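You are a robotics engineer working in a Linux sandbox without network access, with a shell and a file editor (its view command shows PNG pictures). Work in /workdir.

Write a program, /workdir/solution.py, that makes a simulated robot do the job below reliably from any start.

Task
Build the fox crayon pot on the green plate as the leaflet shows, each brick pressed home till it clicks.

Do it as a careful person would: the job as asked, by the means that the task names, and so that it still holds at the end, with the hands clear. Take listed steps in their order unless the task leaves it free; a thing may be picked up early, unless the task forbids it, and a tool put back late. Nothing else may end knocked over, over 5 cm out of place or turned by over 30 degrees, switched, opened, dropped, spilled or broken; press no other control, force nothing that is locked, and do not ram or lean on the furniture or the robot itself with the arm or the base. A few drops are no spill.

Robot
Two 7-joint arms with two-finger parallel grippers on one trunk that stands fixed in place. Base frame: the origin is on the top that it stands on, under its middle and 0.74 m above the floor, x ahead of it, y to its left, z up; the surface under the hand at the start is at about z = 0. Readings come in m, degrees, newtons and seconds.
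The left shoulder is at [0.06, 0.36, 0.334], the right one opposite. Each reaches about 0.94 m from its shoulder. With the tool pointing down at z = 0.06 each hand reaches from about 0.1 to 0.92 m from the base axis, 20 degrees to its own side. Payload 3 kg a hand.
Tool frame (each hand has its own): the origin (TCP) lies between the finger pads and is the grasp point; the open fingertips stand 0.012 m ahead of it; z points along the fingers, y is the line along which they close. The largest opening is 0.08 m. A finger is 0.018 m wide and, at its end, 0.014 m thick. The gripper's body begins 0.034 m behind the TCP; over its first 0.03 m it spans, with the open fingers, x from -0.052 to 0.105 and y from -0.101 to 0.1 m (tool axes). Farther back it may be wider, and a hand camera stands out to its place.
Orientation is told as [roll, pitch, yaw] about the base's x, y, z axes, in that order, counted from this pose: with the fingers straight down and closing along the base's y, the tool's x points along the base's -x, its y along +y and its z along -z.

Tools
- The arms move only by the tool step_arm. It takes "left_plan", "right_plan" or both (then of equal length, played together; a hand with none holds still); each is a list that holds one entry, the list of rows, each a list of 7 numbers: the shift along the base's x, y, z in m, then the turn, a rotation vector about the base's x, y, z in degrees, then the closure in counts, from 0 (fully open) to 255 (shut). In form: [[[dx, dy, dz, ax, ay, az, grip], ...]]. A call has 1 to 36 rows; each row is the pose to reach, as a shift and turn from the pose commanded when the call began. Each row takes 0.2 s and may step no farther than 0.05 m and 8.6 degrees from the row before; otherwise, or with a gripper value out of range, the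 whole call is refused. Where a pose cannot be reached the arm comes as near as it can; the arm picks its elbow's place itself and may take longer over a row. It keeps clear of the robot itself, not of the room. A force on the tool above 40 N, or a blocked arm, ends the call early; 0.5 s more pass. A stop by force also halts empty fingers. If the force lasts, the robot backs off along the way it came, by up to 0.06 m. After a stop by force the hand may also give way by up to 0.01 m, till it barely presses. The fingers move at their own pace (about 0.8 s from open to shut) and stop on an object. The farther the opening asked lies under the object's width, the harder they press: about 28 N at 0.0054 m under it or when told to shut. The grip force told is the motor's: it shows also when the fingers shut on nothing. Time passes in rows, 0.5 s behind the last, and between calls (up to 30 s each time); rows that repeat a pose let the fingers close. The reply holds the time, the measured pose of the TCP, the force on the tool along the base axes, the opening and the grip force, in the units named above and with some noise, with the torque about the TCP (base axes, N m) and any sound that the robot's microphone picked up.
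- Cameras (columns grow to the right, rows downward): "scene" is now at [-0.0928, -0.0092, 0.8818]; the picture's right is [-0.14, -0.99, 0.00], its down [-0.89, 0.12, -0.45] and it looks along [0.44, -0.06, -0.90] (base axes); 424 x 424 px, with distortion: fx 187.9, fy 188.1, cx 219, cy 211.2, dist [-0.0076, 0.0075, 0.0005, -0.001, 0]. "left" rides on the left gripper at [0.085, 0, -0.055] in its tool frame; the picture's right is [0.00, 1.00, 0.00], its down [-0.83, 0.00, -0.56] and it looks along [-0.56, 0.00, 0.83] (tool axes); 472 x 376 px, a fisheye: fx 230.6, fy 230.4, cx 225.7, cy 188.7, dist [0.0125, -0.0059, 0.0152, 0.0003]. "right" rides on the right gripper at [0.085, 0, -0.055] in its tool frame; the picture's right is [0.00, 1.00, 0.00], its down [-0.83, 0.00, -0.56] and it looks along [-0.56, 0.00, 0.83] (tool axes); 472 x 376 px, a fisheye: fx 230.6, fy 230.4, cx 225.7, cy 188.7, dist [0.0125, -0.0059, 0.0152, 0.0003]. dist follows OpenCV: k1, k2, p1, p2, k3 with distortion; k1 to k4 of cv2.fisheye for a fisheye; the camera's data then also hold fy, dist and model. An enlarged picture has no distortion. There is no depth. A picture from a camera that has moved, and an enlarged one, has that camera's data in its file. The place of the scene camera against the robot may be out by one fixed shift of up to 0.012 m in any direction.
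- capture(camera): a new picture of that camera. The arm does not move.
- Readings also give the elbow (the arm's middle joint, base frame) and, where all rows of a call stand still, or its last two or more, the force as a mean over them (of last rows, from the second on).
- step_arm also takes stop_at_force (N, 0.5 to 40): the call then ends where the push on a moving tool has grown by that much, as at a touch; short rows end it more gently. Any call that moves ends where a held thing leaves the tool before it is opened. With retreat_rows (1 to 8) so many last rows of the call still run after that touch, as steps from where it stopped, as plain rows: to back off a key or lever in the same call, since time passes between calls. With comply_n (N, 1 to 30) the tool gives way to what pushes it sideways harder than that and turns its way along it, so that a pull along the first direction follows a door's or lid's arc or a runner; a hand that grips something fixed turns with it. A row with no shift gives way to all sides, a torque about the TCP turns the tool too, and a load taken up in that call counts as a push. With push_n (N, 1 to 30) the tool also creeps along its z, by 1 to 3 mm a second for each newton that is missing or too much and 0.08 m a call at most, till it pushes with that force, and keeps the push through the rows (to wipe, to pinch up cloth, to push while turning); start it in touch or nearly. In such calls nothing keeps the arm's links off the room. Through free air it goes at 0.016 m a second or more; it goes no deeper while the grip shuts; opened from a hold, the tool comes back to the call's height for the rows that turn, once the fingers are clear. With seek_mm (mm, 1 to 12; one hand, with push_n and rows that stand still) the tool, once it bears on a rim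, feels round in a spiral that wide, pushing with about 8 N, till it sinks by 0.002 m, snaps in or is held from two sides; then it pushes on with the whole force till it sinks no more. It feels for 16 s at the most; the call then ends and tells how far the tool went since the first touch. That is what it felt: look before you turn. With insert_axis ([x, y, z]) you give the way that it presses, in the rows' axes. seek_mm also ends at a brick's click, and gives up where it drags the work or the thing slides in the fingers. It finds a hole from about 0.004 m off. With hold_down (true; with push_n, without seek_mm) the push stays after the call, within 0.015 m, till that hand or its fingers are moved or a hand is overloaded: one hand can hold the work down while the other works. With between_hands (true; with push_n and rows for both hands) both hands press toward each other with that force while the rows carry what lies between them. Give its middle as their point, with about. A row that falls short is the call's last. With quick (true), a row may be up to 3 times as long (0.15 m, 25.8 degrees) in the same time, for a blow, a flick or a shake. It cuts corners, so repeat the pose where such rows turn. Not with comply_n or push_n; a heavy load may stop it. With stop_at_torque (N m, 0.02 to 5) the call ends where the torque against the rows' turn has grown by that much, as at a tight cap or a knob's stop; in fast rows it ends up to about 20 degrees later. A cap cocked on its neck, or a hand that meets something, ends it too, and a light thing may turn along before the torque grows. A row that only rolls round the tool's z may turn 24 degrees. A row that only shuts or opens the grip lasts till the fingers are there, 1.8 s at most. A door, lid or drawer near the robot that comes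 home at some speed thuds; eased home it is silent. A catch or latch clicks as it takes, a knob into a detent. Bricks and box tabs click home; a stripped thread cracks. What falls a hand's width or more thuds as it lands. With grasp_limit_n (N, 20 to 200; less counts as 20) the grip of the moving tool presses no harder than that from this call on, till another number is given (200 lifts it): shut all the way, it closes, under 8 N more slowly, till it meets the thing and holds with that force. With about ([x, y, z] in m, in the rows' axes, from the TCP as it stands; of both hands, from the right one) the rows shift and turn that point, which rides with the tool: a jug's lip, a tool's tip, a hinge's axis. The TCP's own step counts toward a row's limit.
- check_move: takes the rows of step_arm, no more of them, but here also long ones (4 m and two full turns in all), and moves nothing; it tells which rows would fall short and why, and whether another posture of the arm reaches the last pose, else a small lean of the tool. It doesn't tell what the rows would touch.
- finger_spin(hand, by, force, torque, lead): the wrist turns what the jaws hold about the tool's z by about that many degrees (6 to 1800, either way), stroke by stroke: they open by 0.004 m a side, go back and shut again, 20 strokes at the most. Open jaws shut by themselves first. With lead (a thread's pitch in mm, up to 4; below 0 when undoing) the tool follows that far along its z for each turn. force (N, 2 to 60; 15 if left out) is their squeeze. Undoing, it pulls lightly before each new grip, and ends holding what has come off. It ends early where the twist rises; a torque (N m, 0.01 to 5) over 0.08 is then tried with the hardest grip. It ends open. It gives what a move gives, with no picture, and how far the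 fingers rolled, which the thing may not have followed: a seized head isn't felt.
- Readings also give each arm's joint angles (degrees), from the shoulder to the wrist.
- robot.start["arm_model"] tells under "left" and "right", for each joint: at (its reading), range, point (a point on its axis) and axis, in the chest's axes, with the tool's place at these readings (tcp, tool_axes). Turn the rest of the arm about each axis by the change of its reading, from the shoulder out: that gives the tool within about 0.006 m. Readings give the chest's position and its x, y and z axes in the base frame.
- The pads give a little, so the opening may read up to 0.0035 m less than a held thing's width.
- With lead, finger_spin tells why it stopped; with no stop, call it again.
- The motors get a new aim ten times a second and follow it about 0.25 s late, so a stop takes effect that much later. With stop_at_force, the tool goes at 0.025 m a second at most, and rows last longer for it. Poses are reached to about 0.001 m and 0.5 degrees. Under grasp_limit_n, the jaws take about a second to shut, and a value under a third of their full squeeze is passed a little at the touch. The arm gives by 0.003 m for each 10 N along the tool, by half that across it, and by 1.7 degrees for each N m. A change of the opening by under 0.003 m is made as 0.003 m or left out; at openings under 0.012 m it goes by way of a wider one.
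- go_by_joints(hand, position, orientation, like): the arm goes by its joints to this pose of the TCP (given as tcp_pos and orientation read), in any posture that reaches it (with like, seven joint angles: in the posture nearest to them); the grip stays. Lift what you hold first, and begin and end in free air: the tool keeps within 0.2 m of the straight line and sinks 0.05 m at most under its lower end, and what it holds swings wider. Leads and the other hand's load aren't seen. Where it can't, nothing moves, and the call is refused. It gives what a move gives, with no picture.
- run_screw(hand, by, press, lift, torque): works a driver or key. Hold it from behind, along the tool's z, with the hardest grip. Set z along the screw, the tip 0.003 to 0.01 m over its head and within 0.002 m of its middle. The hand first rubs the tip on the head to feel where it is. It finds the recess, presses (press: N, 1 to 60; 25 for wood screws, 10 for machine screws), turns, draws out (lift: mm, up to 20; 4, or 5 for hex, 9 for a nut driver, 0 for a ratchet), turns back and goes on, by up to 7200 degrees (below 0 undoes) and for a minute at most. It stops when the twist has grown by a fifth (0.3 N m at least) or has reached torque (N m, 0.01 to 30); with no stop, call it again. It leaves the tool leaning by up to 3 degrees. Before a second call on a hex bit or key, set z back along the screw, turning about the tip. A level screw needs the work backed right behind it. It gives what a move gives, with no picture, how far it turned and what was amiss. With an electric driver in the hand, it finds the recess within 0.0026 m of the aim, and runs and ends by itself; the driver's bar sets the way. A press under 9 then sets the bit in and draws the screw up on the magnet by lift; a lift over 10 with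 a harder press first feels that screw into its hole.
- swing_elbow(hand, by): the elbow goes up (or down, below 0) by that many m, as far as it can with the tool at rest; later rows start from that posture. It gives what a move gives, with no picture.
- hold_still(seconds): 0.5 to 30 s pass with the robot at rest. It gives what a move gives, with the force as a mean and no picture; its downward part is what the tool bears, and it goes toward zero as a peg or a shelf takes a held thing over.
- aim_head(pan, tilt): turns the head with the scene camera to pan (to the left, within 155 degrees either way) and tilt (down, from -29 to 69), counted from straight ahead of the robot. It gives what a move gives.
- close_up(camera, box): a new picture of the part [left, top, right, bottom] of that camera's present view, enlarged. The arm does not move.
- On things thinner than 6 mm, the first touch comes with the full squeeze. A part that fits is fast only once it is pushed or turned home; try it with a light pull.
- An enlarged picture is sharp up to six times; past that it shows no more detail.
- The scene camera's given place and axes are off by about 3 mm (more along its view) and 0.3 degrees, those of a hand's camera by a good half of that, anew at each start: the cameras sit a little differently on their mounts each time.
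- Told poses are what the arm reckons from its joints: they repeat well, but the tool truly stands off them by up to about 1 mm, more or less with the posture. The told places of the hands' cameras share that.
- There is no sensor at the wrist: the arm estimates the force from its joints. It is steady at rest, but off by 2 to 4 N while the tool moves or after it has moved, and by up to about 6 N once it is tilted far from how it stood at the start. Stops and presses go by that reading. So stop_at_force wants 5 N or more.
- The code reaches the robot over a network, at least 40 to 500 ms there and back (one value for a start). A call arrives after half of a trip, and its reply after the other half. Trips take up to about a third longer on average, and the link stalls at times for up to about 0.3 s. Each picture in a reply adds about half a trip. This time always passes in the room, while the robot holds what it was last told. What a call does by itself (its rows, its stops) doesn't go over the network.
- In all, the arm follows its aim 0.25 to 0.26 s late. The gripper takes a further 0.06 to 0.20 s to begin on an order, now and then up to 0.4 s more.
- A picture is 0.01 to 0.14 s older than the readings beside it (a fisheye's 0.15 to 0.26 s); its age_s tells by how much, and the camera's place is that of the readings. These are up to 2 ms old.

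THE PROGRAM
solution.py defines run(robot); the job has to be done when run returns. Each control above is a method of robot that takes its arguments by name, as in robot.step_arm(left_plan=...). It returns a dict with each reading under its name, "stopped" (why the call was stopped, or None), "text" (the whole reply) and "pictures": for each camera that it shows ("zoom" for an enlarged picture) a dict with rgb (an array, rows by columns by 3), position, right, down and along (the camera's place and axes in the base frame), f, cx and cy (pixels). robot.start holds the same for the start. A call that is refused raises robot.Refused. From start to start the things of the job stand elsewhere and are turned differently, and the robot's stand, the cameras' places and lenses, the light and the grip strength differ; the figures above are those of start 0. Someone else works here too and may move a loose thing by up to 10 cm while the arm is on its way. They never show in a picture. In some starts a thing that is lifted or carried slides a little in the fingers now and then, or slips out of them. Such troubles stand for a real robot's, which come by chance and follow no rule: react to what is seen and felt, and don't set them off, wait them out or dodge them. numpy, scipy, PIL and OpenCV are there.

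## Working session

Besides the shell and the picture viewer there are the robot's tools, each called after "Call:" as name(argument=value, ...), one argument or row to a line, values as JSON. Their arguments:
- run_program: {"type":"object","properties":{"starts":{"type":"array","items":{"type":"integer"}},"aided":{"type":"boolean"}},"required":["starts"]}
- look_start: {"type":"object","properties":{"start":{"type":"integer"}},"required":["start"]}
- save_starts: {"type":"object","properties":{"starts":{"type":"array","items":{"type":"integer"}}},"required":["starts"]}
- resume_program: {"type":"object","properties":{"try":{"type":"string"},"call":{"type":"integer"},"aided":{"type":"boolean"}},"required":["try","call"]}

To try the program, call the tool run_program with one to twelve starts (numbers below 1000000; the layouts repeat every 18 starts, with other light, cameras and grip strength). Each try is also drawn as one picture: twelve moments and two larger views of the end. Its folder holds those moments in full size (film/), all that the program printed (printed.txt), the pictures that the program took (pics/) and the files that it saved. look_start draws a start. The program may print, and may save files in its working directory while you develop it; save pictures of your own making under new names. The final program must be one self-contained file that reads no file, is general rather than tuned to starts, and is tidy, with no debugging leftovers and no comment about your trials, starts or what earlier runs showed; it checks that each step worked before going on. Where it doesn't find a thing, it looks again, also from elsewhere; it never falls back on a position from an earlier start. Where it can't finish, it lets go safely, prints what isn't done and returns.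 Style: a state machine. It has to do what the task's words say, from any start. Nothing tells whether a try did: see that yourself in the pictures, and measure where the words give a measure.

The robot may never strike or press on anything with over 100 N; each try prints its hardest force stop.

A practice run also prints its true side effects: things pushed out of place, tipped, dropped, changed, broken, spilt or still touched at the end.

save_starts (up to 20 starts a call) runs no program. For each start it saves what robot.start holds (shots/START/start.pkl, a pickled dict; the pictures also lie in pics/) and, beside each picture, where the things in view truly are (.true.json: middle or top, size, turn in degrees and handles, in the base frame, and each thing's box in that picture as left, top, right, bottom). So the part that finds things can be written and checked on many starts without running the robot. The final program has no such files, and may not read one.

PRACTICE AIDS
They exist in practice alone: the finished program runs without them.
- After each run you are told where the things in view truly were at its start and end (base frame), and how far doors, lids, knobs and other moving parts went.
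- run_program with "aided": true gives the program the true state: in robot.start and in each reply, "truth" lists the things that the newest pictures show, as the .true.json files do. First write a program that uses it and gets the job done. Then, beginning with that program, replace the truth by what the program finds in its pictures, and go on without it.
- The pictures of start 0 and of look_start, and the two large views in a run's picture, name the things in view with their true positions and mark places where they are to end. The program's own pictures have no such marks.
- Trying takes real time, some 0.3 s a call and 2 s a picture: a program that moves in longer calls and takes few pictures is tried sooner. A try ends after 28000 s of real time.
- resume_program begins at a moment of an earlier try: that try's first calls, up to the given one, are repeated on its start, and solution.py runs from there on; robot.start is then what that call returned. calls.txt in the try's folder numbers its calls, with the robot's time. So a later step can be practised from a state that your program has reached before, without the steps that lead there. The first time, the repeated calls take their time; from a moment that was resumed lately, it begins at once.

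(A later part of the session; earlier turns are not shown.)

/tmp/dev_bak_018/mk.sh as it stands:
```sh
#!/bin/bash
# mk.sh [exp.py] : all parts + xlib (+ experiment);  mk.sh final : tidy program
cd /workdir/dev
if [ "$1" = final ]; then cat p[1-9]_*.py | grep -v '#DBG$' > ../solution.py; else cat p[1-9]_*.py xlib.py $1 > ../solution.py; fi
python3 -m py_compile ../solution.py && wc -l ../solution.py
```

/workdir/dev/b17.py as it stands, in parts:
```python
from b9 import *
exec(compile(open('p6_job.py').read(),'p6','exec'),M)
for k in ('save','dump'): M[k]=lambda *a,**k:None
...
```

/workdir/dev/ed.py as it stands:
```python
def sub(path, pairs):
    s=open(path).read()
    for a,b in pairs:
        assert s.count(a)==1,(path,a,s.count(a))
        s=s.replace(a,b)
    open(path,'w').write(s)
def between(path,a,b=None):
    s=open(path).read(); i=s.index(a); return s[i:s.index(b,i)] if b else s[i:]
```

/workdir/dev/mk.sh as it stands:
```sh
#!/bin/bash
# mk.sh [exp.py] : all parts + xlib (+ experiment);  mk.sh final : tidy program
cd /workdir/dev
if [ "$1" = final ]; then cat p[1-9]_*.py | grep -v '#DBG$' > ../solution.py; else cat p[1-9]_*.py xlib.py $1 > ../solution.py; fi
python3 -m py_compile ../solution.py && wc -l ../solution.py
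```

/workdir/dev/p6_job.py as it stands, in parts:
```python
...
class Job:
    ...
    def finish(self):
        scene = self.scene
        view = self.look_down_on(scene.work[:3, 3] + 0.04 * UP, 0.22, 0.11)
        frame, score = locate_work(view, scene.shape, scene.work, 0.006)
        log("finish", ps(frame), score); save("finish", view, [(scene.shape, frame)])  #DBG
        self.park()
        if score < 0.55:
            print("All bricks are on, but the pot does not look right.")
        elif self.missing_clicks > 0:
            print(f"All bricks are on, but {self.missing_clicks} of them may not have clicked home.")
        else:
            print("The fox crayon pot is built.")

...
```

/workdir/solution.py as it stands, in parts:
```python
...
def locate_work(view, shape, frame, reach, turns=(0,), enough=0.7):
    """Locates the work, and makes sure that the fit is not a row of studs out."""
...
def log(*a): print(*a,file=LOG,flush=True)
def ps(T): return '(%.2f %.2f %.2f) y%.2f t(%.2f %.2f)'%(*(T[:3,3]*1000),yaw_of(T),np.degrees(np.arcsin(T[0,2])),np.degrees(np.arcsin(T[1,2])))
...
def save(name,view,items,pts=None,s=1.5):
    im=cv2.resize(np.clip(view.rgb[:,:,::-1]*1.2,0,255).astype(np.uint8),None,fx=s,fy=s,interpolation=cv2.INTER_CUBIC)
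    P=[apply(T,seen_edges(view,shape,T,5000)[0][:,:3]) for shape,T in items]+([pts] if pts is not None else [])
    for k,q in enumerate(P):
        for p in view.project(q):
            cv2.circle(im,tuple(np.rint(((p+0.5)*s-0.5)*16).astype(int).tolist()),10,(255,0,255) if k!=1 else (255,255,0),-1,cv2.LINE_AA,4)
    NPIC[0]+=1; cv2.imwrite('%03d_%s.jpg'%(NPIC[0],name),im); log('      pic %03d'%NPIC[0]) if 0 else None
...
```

Call:
run_program(
  starts=[71,82,73],
)

```text
start 71: the program ran to its end; ended at 3135 s after 1883 calls; force stops 3, the hardest at 46 N; side effects: none; picture: runs/049_start71/film.png
truly, at the start (base frame, m): green base plate middle [0.273, 0.177, 0.005], turned -164.0 degrees; white two-by-four brick middle [0.319, -0.013, 0.018], turned 89.0 degrees; white two-by-two brick middle [0.226, -0.13, 0.018], turned -34.0 degrees; white two-by-two brick middle [0.225, -0.063, 0.018], turned -78.0 degrees; orange two-by-two brick middle [0.466, -0.02, 0.018], turned -90.0 degrees; orange two-by-four brick middle [0.384, 0.0, 0.018], turned 149.0 degrees; orange two-by-four brick middle [0.318, 0.374, 0.018], turned -91.0 degrees; orange two-by-four brick middle [0.462, -0.106, 0.018], turned 117.0 degrees; orange two-by-four brick middle [0.206, 0.492, 0.016], turned -177.0 degrees; orange two-by-four brick middle [0.237, 0.402, 0.018], turned -68.0 degrees; orange two-by-four brick middle [0.341, -0.109, 0.018], turned 125.0 degrees; black round brick middle [0.343, 0.493, 0.018], turned -175.0 degrees; orange two-by-two brick middle [0.471, 0.423, 0.018], turned -1.0 degrees; orange two-by-four brick middle [0.44, 0.549, 0.018], turned -60.0 degrees; orange two-by-four brick middle [0.38, 0.403, 0.018], turned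 93.0 degrees; orange two-by-two brick middle [0.338, -0.194, 0.018], turned -163.0 degrees
truly, at the end (base frame, m): green base plate middle [0.28, 0.189, 0.005], turned -164.0 degrees; white two-by-four brick middle [0.25, 0.18, 0.018], turned 16.0 degrees; white two-by-two brick middle [0.274, 0.154, 0.018], turned 16.0 degrees; white two-by-two brick middle [0.256, 0.215, 0.018], turned -74.0 degrees; orange two-by-two brick middle [0.287, 0.224, 0.018], turned 106.0 degrees; orange two-by-four brick middle [0.261, 0.2, 0.037], turned -74.0 degrees; orange two-by-four brick middle [0.331, 0.187, 0.037], turned -74.0 degrees; orange two-by-four brick middle [0.322, 0.217, 0.018], turned 106.0 degrees; orange two-by-four brick middle [0.303, 0.228, 0.037], turned -164.0 degrees; orange two-by-four brick middle [0.32, 0.167, 0.057], turned -164.0 degrees; orange two-by-four brick middle [0.32, 0.167, 0.018], turned -164.0 degrees; black round brick middle [0.234, 0.176, 0.037], turned -164.0 degrees; orange two-by-two brick middle [0.287, 0.224, 0.057], turned 16.0 degrees; orange two-by-four brick middle [0.289, 0.158, 0.037], turned -164.0 degrees; orange two-by-four brick middle [0.322, 0.217, 0.057], turned -74.0 degrees; orange two-by-two brick middle [0.265, 0.185, 0.057], turned -164.0 degrees
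Stopped: finding the brick did not work in 3 tries. Not done: step 10: blue round brick at studs (6, 3), and the 3 bricks after it.

start 82: the program ran to its end; ended at 2346 s after 1503 calls; force stops 0; side effects: none; picture: runs/049_start82/film.png
truly, at the start (base frame, m): green base plate middle [0.354, -0.029, 0.005], turned -12.0 degrees; white two-by-four brick middle [0.417, -0.172, 0.018], turned 8.0 degrees; white two-by-two brick middle [0.406, -0.228, 0.018], turned -128.0 degrees; white two-by-two brick middle [0.089, -0.246, 0.012], turned 127.0 degrees; orange two-by-two brick middle [0.344, -0.286, 0.018], turned 105.0 degrees; orange two-by-four brick middle [0.273, -0.184, 0.018], turned -160.0 degrees; orange two-by-four brick middle [0.362, 0.129, 0.018], turned -19.0 degrees; orange two-by-four brick middle [0.261, -0.415, 0.018], turned -101.0 degrees; orange two-by-four brick middle [0.178, 0.198, 0.018], turned 46.0 degrees; orange two-by-four brick middle [0.414, 0.228, 0.018], turned 53.0 degrees; orange two-by-four brick middle [0.267, -0.308, 0.018], turned -90.0 degrees; black round brick middle [0.254, 0.187, 0.018], turned 4.0 degrees; orange two-by-two brick middle [0.268, 0.251, 0.018], turned -91.0 degrees; orange two-by-four brick middle [0.294, 0.323, 0.018], turned -84.0 degrees; orange two-by-four brick middle [0.33, 0.202, 0.018], turned 93.0 degrees; orange two-by-two brick middle [0.196, -0.33, 0.018], turned -116.0 degrees
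truly, at the end (base frame, m): green base plate middle [0.364, -0.021, 0.005], turned -10.0 degrees; white two-by-four brick middle [0.333, -0.016, 0.018], turned 170.0 degrees; white two-by-two brick middle [0.355, 0.013, 0.018], turned -101.0 degrees; white two-by-two brick middle [0.343, -0.05, 0.018], turned 79.0 degrees; orange two-by-two brick middle [0.386, 0.007, 0.018], turned -100.0 degrees; orange two-by-four brick middle [0.39, -0.059, 0.057], turned -10.0 degrees; orange two-by-four brick middle [0.415, -0.014, 0.018], turned -100.0 degrees; orange two-by-four brick middle [0.402, 0.004, 0.037], turned -10.0 degrees; orange two-by-four brick middle [0.409, -0.046, 0.037], turned -100.0 degrees; orange two-by-four brick middle [0.415, -0.014, 0.057], turned 80.0 degrees; orange two-by-four brick middle [0.352, -0.003, 0.037], turned -100.0 degrees; black round brick middle [0.317, -0.013, 0.037], turned 80.0 degrees; orange two-by-two brick middle [0.386, 0.007, 0.057], turned -100.0 degrees; orange two-by-four brick middle [0.359, -0.053, 0.037], turned -10.0 degrees; orange two-by-four brick middle [0.39, -0.059, 0.018], turned -10.0 degrees; orange two-by-two brick middle [0.349, -0.019, 0.057], turned -100.0 degrees
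Stopped: finding the brick did not work in 3 tries. Not done: step 11: brown slope brick at studs (6, 3), and the 1 bricks after it.

start 73: the program ran to its end; ended at 3001 s after 1355 calls; force stops 4, the hardest at 45 N; side effects: fox pot on the floor; picture: runs/049_start73/film.png
truly, at the start (base frame, m): green base plate middle [0.278, 0.03, 0.005], turned 120.0 degrees; white two-by-four brick middle [0.353, -0.171, 0.018], turned 63.0 degrees; white two-by-two brick middle [0.472, -0.199, 0.018], turned -114.0 degrees; white two-by-two brick middle [0.169, -0.236, 0.012], turned -150.0 degrees; orange two-by-two brick middle [0.46, -0.362, 0.018], turned -63.0 degrees; orange two-by-four brick middle [0.443, -0.13, 0.018], turned 133.0 degrees; orange two-by-four brick middle [0.295, 0.185, 0.018], turned 103.0 degrees; orange two-by-four brick middle [0.348, -0.28, 0.018], turned 116.0 degrees; orange two-by-four brick middle [0.453, 0.221, 0.018], turned -84.0 degrees; orange two-by-four brick middle [0.224, 0.212, 0.018], turned 173.0 degrees; orange two-by-four brick middle [0.471, -0.277, 0.018], turned -92.0 degrees; black round brick middle [0.468, 0.348, 0.018], turned -161.0 degrees; orange two-by-two brick middle [0.287, 0.354, 0.018], turned -114.0 degrees; orange two-by-four brick middle [0.262, 0.416, 0.018], turned -174.0 degrees; orange two-by-four brick middle [0.373, 0.259, 0.018], turned 90.0 degrees; orange two-by-two brick middle [0.261, -0.363, 0.018], turned 15.0 degrees
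truly, at the end (base frame, m): green base plate middle [0.283, 0.031, 0.005], turned 121.0 degrees; white two-by-four brick middle [0.255, 0.014, 0.018], turned 31.0 degrees; white two-by-two brick middle [0.285, -0.005, 0.018], turned 31.0 degrees; white two-by-two brick middle [0.252, 0.05, 0.018], turned -59.0 degrees; orange two-by-two brick middle [0.28, 0.066, 0.018], turned -59.0 degrees; orange two-by-four brick middle [0.261, 0.036, 0.037], turned 121.0 degrees; orange two-by-four brick middle [0.326, 0.02, 0.018], turned 31.0 degrees; orange two-by-four brick middle [0.316, 0.069, 0.018], turned 121.0 degrees; orange two-by-four brick middle [0.332, 0.042, 0.037], turned -59.0 degrees; orange two-by-four brick middle [0.294, 0.074, 0.037], turned 31.0 degrees; orange two-by-four brick middle [0.315, 0.069, 0.057], turned -59.0 degrees; black round brick middle [0.241, 0.006, 0.037], turned 121.0 degrees; orange two-by-two brick middle [0.269, 0.022, 0.057], turned 121.0 degrees; orange two-by-four brick middle [0.327, 0.02, 0.057], turned -149.0 degrees; orange two-by-four brick middle [0.299, 0.003, 0.037], turned 31.0 degrees; orange two-by-two brick middle [0.28, 0.066, 0.057], turned -149.0 degrees
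Stopped: finding the brick did not work in 3 tries. Not done: step 10: blue round brick at studs (6, 3), and the 3 bricks after it.
```

```bash
cd /workdir/runs; for s in 71 82 73; do f=049_start$s/log.txt; echo "=== $s $(grep -c SABOT $f) drops; errors: $(grep -c ERROR $f)"; n=$(grep -n '^SABOTAGE' $f | tail -1 | cut -d: -f1); tail -n +$n $f | grep -v 'would fall short\|joints\|measure\|^    [a-z]* [a-z]* (\|elbow\|gains\|confirm' | awk '!/fallen/ || $0 ~ / 0\.[7-9][0-9] \[/' | cut -c1-170 | head -42; done
```

```text
=== 71 17 drops; errors: 1
SABOTAGE 16 0.9 True (277.97 136.00 78.81) y15.80 t(0.04 -0.14)
> slipped 2503s
LOST (277.97 136.00 78.71) y15.80 t(0.04 -0.14)
> seek 2504s
      fallen (256.38 229.97 40.64) y76.59 t(-0.12 53.53) 0.85 [0.03 0.66 0.08 0.08 0.28]
      fallen (286.23 245.10 26.35) y19.39 t(-0.25 57.73) 0.84 [0.44 0.1  0.04 0.22 0.01]
> choose 2744s
> survey 2744s
survey [('brownslope', 2), ('whiteround', 1)]
> choose 2797s
> survey 2797s
survey [('brownslope', 2), ('whiteround', 1)]
> seek 2912s
      fallen (276.78 238.71 47.91) y-4.01 t(-0.16 63.64) 0.71 [0.21 0.   0.01 0.07 0.02]
> choose 3191s
> survey 3191s
survey [('brownslope', 2), ('whiteround', 1)]
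> seek 3319s
      fallen (58.70 18.25 12.84) y-172.56 t(-7.30 82.70) 0.76 [0.   0.99 0.02 0.   0.  ]
FOUND blue round (58.80 19.03 11.48) y-172.46 t(-7.01 82.99) tilt 90
> choose 3420s
> inspect 3421s
inspect [('blue', 'round', '(58.73 19.56 15.83) y-173.80 t(-6.06 83.94)', np.float64(0.73))]
> choose 3433s
> survey 3494s
ERROR Traceback (most recent call last):
  File "solution.py", line 2185, in run
    state, errors = state(), 0
                    ~~~~~^^
  File "solution.py", line 1824, in survey
    again = self.attempt("finding the brick", 3)
  File "solution.py", line 1512, in attempt
    raise Trouble(f"{what} did not work in {most} tries")
<run_path>.Trouble: finding the brick did not work in 3 tries

> give_up 3494s
=== 82 19 drops; errors: 1
SABOTAGE 18 0.8 True (356.39 33.58 98.09) y80.10 t(-0.08 0.12)
> slipped 2437s
LOST (356.39 33.68 98.09) y80.10 t(-0.08 0.12)
> seek 2438s
      fallen (470.48 20.81 12.63) y-92.22 t(1.39 40.62) 0.86 [0.   0.   0.65 0.87 0.  ]
FOUND brown slope (470.44 19.94 13.09) y-92.10 t(1.40 40.53) tilt 139
> choose 2460s
> survey 2460s
survey [('brownslope', 1), ('whiteround', 1)]
> choose 2498s
> survey 2499s
survey [('brownslope', 1), ('whiteround', 1)]
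> choose 2538s
> survey 2539s
survey [('brownslope', 1), ('whiteround', 1)]
> choose 2578s
> survey 2579s
ERROR Traceback (most recent call last):
  File "solution.py", line 2185, in run
    state, errors = state(), 0
                    ~~~~~^^
  File "solution.py", line 1824, in survey
    again = self.attempt("finding the brick", 3)
  File "solution.py", line 1512, in attempt
    raise Trouble(f"{what} did not work in {most} tries")
<run_path>.Trouble: finding the brick did not work in 3 tries

> give_up 2579s
=== 73 16 drops; errors: 1
SABOTAGE 15 0.7 True (257.91 -0.68 100.78) y69.69 t(-14.20 26.05)
> slipped 2733s
LOST (257.89 -0.64 100.66) y69.72 t(-14.16 25.96)
       2531.8 left [0.2524, 0.0089, 0.1591] miss 0.1 F [2.8, -0.7, -1.1] w 0.0418 thud  
> seek 2735s
> choose 2760s
> inspect 2761s
inspect [('blue', 'round', '(210.96 365.35 4.04) y74.81 t(-14.37 -3.39)', np.float64(0.77))]
> choose 2766s
> grasp 2770s
grasp right MOVES blue round hold (-0.00 -10.86 23.15) y90.00 t(-0.00 -32.00) w 31.7 open 47.7 stretch 0.636 wind 42
   close (209.66 366.04 3.56) y75.04 t(-14.09 -4.80) 0.85 [-1.3  0.7 -0.5]
> set_down 2779s
set_down (360.00 230.00 7.00) y18.05 t(0.00 -0.00)
> choose 2794s
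> inspect 2795s
inspect [('blue', 'round', '(360.87 230.50 3.99) y18.06 t(-1.08 -0.11)', np.float64(0.84))]
> choose 2800s
> grasp 2802s
grasp right builds blue round hold (-3.18 3.18 30.50) y135.00 t(0.00 0.00) w 31.7 open 47.7 stretch 0.580 wind 45
   close (359.46 230.22 5.50) y18.19 t(0.03 -0.26) 0.86 [-1.4 -0.3  1.5]
> carry 2808s
> enter 2814s
> press 2823s
> verify 2827s
> tamp 2829s
       2645.9 right [0.2529, 0.0498, 0.0809] miss 2.5 F [-1.5, -3.2, 6.2] w 0.0 click  
> verify 2839s
DONE step 10: blue round brick at studs (2, 3) clicked 2649.2
> secure 2840s
> next_brick 2840s
NEXT step 10: blue round brick at studs (6, 3) 
> choose 2840s
> survey 2841s
survey [('brownslope', 2), ('whiteround', 1)]
> choose 2898s
> survey 2898s
survey [('brownslope', 2), ('whiteround', 1)]
> choose 3041s
> survey 3041s
survey [('brownslope', 2), ('whiteround', 1)]
> choose 3198s
```

```bash
cd /workdir/dev; ./mk.sh final; cd ..; awk 'length>120' solution.py; grep -n "log(\|save(\|dump(\|DBG\|SABOT\|open(\|import \|time\.\|truth" solution.py; python3 -m pyflakes solution.py 2>&1 | head; grep -n "#" solution.py; sed -n 1,290p solution.py
```

```text
2153 ../solution.py
6:from collections import Counter
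7:from contextlib import suppress
8:from copy import copy
9:from functools import cache, cached_property
10:from itertools import chain, islice, permutations, product
12:import cv2
13:import numpy as np
14:from scipy.spatial.transform import Rotation
318:        self.tone = np.log(self.smooth)
319:        self.grain = grain_of(np.log(raw), self.tone)
548:    xx, xy, yy = slopes_of(cv2.GaussianBlur(np.log(image.astype(np.float32) + 25), (0, 0), 0.8))
698:    contrast = np.linalg.norm(np.log((rgb + 20) / (around + 20)), axis=2)
1802:        """Goes over the whole table for the loose bricks, from a little elsewhere each time."""
python3.13: No module named pyflakes
16:# ---------------------------------------------------------------- geometry
252:# ---------------------------------------------------------------- the model that the leaflet shows
284:# ---------------------------------------------------------------- fitting shapes to pictures
501:# ---------------------------------------------------------------- finding things
853:# ---------------------------------------------------------------- the arms
1070:# ---------------------------------------------------------------- planning holds
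1473:# ---------------------------------------------------------------- the job
1497:    # ---- moving and looking
1751:    # ---- states: getting to know the table
1821:    # ---- states: fetching a brick
1968:    # ---- states: building
2116:    # ---- states: ending
"""Builds the fox crayon pot of the leaflet on the green plate.

The hand cameras find the plate, the leaflet and the bricks by fitting their edges. A state machine (Job) then takes
the bricks in the leaflet's order: it looks, grips, aims over the studs, presses till the click and checks the seat.
"""
from collections import Counter
from contextlib import suppress
from copy import copy
from functools import cache, cached_property
from itertools import chain, islice, permutations, product

import cv2
import numpy as np
from scipy.spatial.transform import Rotation

# ---------------------------------------------------------------- geometry

PITCH = 0.016
BRICK_H = 0.0192
PLATE_H = 0.0064
STUD_H = 0.0042
STUD_R = 0.00463
BORE_R = 0.00287
WALL = 0.0028
TUBE_RADII = (0.0051, 0.0067)
PLAY = 0.00015
SLOPE_LIP = 0.007
MAT_H = 0.006
UP = np.array([0.0, 0.0, 1.0])


def pose(position=(0, 0, 0), yaw=0.0, turn=None):
    """A 4 x 4 pose from a place and either a yaw (degrees) or a rotation matrix."""
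    out = np.eye(4)
    out[:3, :3] = rotation([0, 0, yaw]) if turn is None else turn
    out[:3, 3] = position
    return out


def rotation(vector):
    return Rotation.from_rotvec(np.asarray(vector, float), degrees=True).as_matrix()


def turn_between(start, end):
    """The rotation vector (degrees, base axes) that takes one pose to another."""
    return Rotation.from_matrix(end[:3, :3] @ start[:3, :3].T).as_rotvec(degrees=True)


def moved(frame, shift=(0, 0, 0), turn=(0, 0, 0)):
    """The pose shifted along, and turned on the spot about, the base's axes."""
    return pose(frame[:3, 3] + shift, turn=rotation(turn) @ frame[:3, :3])


def raised(frame, height):
    """The pose lifted to this height, unless it is higher already."""
    return moved(frame, max(0.0, height - frame[2, 3]) * UP)


def apply(frame, points):
    return np.asarray(points, float) @ frame[:3, :3].T + frame[:3, 3]


def yaw_of(frame):
    return np.degrees(np.arctan2(frame[1, 0], frame[0, 0]))


def tilt_of(frame):
    return np.degrees(np.arccos(np.clip(frame[2, 2], -1, 1)))


def wrap(angle, period=360.0):
    return (angle + period / 2) % period - period / 2


def unit(vectors):
    return vectors / (np.linalg.norm(vectors, axis=-1, keepdims=True) + 1e-12)


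def box_planes(low, high):
    """Half-spaces n . p <= d of a box, as rows [n, d]."""
    return np.vstack([np.c_[np.eye(3), high], np.c_[-np.eye(3), -np.asarray(low, float)]])


def moved_planes(frame, planes):
    normals = planes[:, :3] @ frame[:3, :3].T
    return np.c_[normals, planes[:, 3] + normals @ frame[:3, 3]]


def inside_solids(points, solids):
    inside = np.zeros(len(points), bool)
    for planes in solids:
        inside |= (points @ planes[:, :3].T < planes[:, 3]).all(1)
    return inside


def behind_solids(points, eye, solids):
    """Which points have a convex solid between them and the eye."""
    hidden = np.zeros(len(points), bool)
    rays = unit(eye - points)
    for planes in solids:
        room = planes[:, 3] - 0.00015 - points @ planes[:, :3].T
        rate = rays @ planes[:, :3].T + 1e-12
        reach = room / rate
        enter = np.where(rate < 0, reach, 0).max(1)
        leave = np.where(rate > 0, reach, np.linalg.norm(eye - points, axis=1)[:, None]).min(1)
        hidden |= np.maximum(enter, 0) < leave
    return hidden


def behind_studs(points, eye, studs):
    """Which points have a stud between them and the eye."""
    if len(studs) == 0:
        return np.zeros(len(points), bool)
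    rays = unit(eye - points)
    ends = [(studs[:, 2] + height - points[:, 2:]) / (rays[:, 2:] + 1e-9) for height in (0, STUD_H - 0.0002)]
    low, high = np.maximum(np.minimum(*ends), 0), np.maximum(*ends)
    dx, dy = studs[:, 0] - points[:, :1], studs[:, 1] - points[:, 1:2]
    flat = (rays[:, :2] ** 2).sum(1, keepdims=True) + 1e-9
    nearest = np.clip((dx * rays[:, :1] + dy * rays[:, 1:2]) / flat, low, high)
    miss = np.hypot(dx - nearest * rays[:, :1], dy - nearest * rays[:, 1:2])
    return ((high > low) & (miss < STUD_R - 0.0002)).any(1)


def line_samples(start, end, spacing=0.0016):
    start, end = np.asarray(start, float), np.asarray(end, float)
    count = max(2, int(np.linalg.norm(end - start) / spacing))
    points = start + (np.arange(count)[:, None] + 0.5) / count * (end - start)
    return np.c_[points, np.tile(unit(end - start), (count, 1))]


def circle_samples(centre, radius, count):
    angles = (np.arange(count) + 0.5) * 2 * np.pi / count
    cos, sin, zero = np.cos(angles), np.sin(angles), np.zeros(count)
    return np.c_[centre + radius * np.c_[cos, sin, zero], -sin, cos, zero]


class Shape:
    """Edges (rows of place and direction), convex solids and studs of a rigid thing."""

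    def __init__(self, edges, solids, studs, half, drums=(), underside=()):
        self.body_edges = edges
        self.solids = solids
        self.studs = np.asarray(studs, float).reshape(-1, 3)
        self.drums = list(drums)
        self.half = np.asarray(half)
        rings = [circle_samples(stud + [0, 0, height], radius, count) for stud in self.studs
                 for height, radius, count in ((STUD_H, STUD_R, 12), (STUD_H, BORE_R, 10), (0, STUD_R, 8))]
        self.edges = np.vstack([edges, *rings])
        self.underside = list(underside)

    @cached_property
    def skin(self):
        """Points on the edges and on the faces that look up."""
        line = np.arange(-0.062, 0.063, 0.004)
        grid = np.stack(np.meshgrid(line, line, [0.0]), -1).reshape(-1, 3)
        points = [self.edges[:, :3]]
        for planes in self.solids:
            roofs = planes[planes[:, 2] > 0.1]
            tops = grid + ((roofs[:, 3] - grid @ roofs[:, :3].T) / roofs[:, 2]).min(1, keepdims=True) * UP
            points.append(tops[(tops @ planes[:, :3].T < planes[:, 3] + 1e-6).all(1)])
        return np.vstack(points)

    def lowest(self, frame):
        return apply(frame, self.edges[:, :3])[:, 2].min()

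    def solids_at(self, frame):
        return [moved_planes(frame, planes) for planes in self.solids]

    def outline(self, frame, eye, screens=()):
        """The edges that an eye sees of the shape in this pose, in the shape's own axes, and which are details."""
        inverse = np.linalg.inv(frame)
        eye = apply(inverse, eye)
        edges = [self.edges] + (self.underside if unit(eye)[2] < -0.3 else [])
        details = range(len(self.body_edges), sum(map(len, edges)))
        for foot in self.drums:
            sight = eye[:2] - foot[:2]
            if np.linalg.norm(sight) > 2 * PITCH:
                side = np.arccos((PITCH - PLAY) / np.linalg.norm(sight))
                for angle in np.arctan2(sight[1], sight[0]) + np.array([-side, side]):
                    start = foot + (PITCH - PLAY) * np.array([np.cos(angle), np.sin(angle), 0])
                    edges.append(line_samples(start, start + BRICK_H * UP))
        edges = np.vstack(edges)
        solids = self.solids + [moved_planes(inverse, planes) for planes in screens]
        shown = np.flatnonzero(~behind_solids(edges[:, :3], eye, solids))
        shown = shown[~behind_studs(edges[shown, :3], eye, self.studs)]
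        return edges[shown], (shown >= details.start) & (shown < details.stop)


def stud_grid(columns, rows, height):
    return [((i - (columns - 1) / 2) * PITCH, (j - (rows - 1) / 2) * PITCH, height)
            for i in range(columns) for j in range(rows)]


def prism(profile, half_width):
    """Edges and half-spaces of an anticlockwise x-z profile drawn out along y."""
    edges, planes = [], [[0, 1, 0, half_width], [0, -1, 0, half_width]]
    for (x0, z0), (x1, z1) in zip(profile, profile[1:] + profile[:1]):
        edges.append(line_samples((x0, -half_width, z0), (x0, half_width, z0)))
        edges += [line_samples((x0, y, z0), (x1, y, z1)) for y in (-half_width, half_width)]
        normal = unit(np.array([z1 - z0, 0, x0 - x1]))
        planes.append([*normal, normal @ (x0, 0, z0)])
    return np.vstack(edges), [np.array(planes)]


def hollow(x, y):
    """The edges that the underside of a box-shaped brick shows: its walls and its tubes."""
    corners = np.array([(-1, -1, 0), (1, -1, 0), (1, 1, 0), (-1, 1, 0)]) * (x - WALL, y - WALL, 0)
    tubes = np.array(stud_grid(round(2 * x / PITCH) - 1, 1, 0))
    return ([line_samples(corners[i - 1], corners[i], 0.003) for i in range(4)]
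            + [circle_samples(centre, radius, 18) for centre, radius in product(tubes, TUBE_RADII)])


def block_shape(columns, rows, height):
    x, y = columns * PITCH / 2 - PLAY, rows * PITCH / 2 - PLAY
    return Shape(*prism([(-x, 0), (x, 0), (x, height), (-x, height)], y),
                 stud_grid(columns, rows, height), (x, y), underside=hollow(x, y))


def slope_shape():
    """The studs stand on the -x half and the roof falls toward +x."""
    x = PITCH - PLAY
    profile = [(-x, 0), (x, 0), (x, SLOPE_LIP), (0, BRICK_H), (-x, BRICK_H)]
    return Shape(*prism(profile, x), stud_grid(2, 2, BRICK_H)[:2], (x, x), underside=hollow(x, x))


def round_shape():
    radius = PITCH - PLAY
    edges = np.vstack([circle_samples(height * UP, radius, 60) for height in (0, BRICK_H)])
    walls = circle_samples(np.zeros(3), 1.0, 30)[:, :3]
    planes = np.vstack([np.c_[walls, np.full(30, radius)], [[0, 0, 1, BRICK_H], [0, 0, -1, 0]]])
    return Shape(edges, [planes], stud_grid(2, 2, BRICK_H), (radius, radius), [np.zeros(3)],
                 [circle_samples(np.zeros(3), 0.8 * PITCH, 50)])


def joined(parts):
    """One shape from (shape, pose) pairs, without the studs that other parts cover."""
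    edges = [np.c_[apply(frame, shape.body_edges[:, :3]), shape.body_edges[:, 3:] @ frame[:3, :3].T]
             for shape, frame in parts]
    solids = [planes for shape, frame in parts for planes in shape.solids_at(frame)]
    studs = np.vstack([apply(frame, shape.studs) for shape, frame in parts])
    covered = inside_solids(studs + 0.002 * UP, solids)
    drums = [apply(frame, foot) for shape, frame in parts for foot in shape.drums]
    return Shape(np.vstack(edges), solids, studs[~covered], parts[0][0].half, drums)


SHAPES = {"long": block_shape(4, 2, BRICK_H), "square": block_shape(2, 2, BRICK_H),
          "round": round_shape(), "slope": slope_shape(), "plate": block_shape(8, 8, PLATE_H)}

SYMMETRY = {"long": (0, 180), "square": (0, 90, 180, 270), "round": (0, 90, 180, 270), "slope": (0,)}


# ---------------------------------------------------------------- the model that the leaflet shows

class Slot:
    """A brick's place: u studs from the plate's left edge and v from the nose's, with a seat for each way round."""

    def __init__(self, step, colour, kind, u, v, layer, yaw=0):
        self.step, self.colour, self.kind = step, colour, kind
        self.name = f"step {step}: {colour} {kind} brick at studs ({u}, {v})"
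        self.frame = pose(((u - 4) * PITCH, (v - 4) * PITCH, PLATE_H + layer * BRICK_H), yaw)
        self.seats = [self.frame @ pose(yaw=turn) for turn in SYMMETRY[kind]]


MODEL = [Slot(*row) for row in (
    (2, "white", "long", 4, 2, 0, 90),
    (3, "white", "square", 2, 3, 0), (3, "white", "square", 6, 3, 0),
    (4, "orange", "square", 2, 5, 0), (4, "orange", "long", 6, 6, 0, 90), (4, "orange", "long", 3, 7, 0),
    (5, "orange", "long", 6, 4, 1, 90), (5, "orange", "long", 3, 3, 1),
    (6, "orange", "long", 2, 6, 1, 90), (6, "orange", "long", 5, 7, 1),
    (7, "black", "round", 4, 1, 1),
    (8, "orange", "long", 6, 6, 2, 90), (8, "orange", "long", 3, 7, 2), (8, "orange", "square", 2, 5, 2),
    (9, "orange", "square", 4, 3, 2),
    (10, "blue", "round", 2, 3, 2), (10, "blue", "round", 6, 3, 2),
    (11, "brown", "slope", 2, 3, 3), (11, "brown", "slope", 6, 3, 3, 180),
    (12, "white", "round", 4, 7, 3))]


@cache
def work_shape(slots):
    """The plate with bricks in these slots."""
    return joined([(SHAPES["plate"], pose())] + [(SHAPES[slot.kind], slot.frame) for slot in slots])


# ---------------------------------------------------------------- fitting shapes to pictures

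def slopes_of(tone):
    """The products xx, xy and yy of a picture's slopes, summed over its colours."""
    gx = cv2.Scharr(tone, cv2.CV_32F, 1, 0, scale=1 / 32)
    gy = cv2.Scharr(tone, cv2.CV_32F, 0, 1, scale=1 / 32)
    return (gx * gx).sum(2), (gx * gy).sum(2), (gy * gy).sum(2)
```

```bash
cd /workdir; python3 - <<'EOF'
import ast,re,builtins,symtable
src=open('solution.py').read(); t=ast.parse(src)
names=set()
for n in ast.walk(t):
    if isinstance(n,(ast.FunctionDef,ast.ClassDef)): names.add(n.name)
for n in t.body:
    if isinstance(n,ast.Assign):
        for x in n.targets:
            if isinstance(x,ast.Name): names.add(x.id)
    if isinstance(n,(ast.Import,ast.ImportFrom)):
        for a in n.names: names.add(a.asname or a.name)
print('unused',[n for n in names if len(re.findall(r'\b%s\b'%n,src))<2])
top=symtable.symtable(src,'s','exec'); G={s.get_name() for s in top.get_symbols() if s.is_assigned() or s.is_imported() or s.is_namespace()}
def walk(tb):
    for s in tb.get_symbols():
        if s.is_global() and s.get_name() not in G and not hasattr(builtins,s.get_name()): print('undefined',tb.get_name(),s.get_name())
    for c in tb.get_children(): walk(c)
walk(top)
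for f in ast.walk(t):
    if isinstance(f,ast.FunctionDef):
        st={n.id for n in ast.walk(f) if isinstance(n,ast.Name) and isinstance(n.ctx,ast.Store)}|{a.arg for a in f.args.args}
        ld={n.id for n in ast.walk(f) if isinstance(n,ast.Name) and isinstance(n.ctx,ast.Load)}
        if st-ld-{'_','self'}: print('unused local',f.name,st-ld-{'_','self'})
EOF
```

```text
unused []
undefined top self
unused local finish {'frame'}
```

```bash
cd /workdir/dev; python3 - <<'EOF'
from ed import *
sub('p6_job.py',[('''        frame, score = locate_work(view, scene.shape, scene.work, 0.006)
        log("finish", ps(frame), score); save("finish", view, [(scene.shape, frame)])''','''        scene.work, score = locate_work(view, scene.shape, scene.work, 0.006)
        log("finish", ps(scene.work), score); save("finish", view, [(scene.shape, scene.work)])''')])
EOF
./mk.sh final; cp ../solution.py bak/final_050.py; grep -c SABOT ../solution.py
```

```text
2153 ../solution.py
0
```

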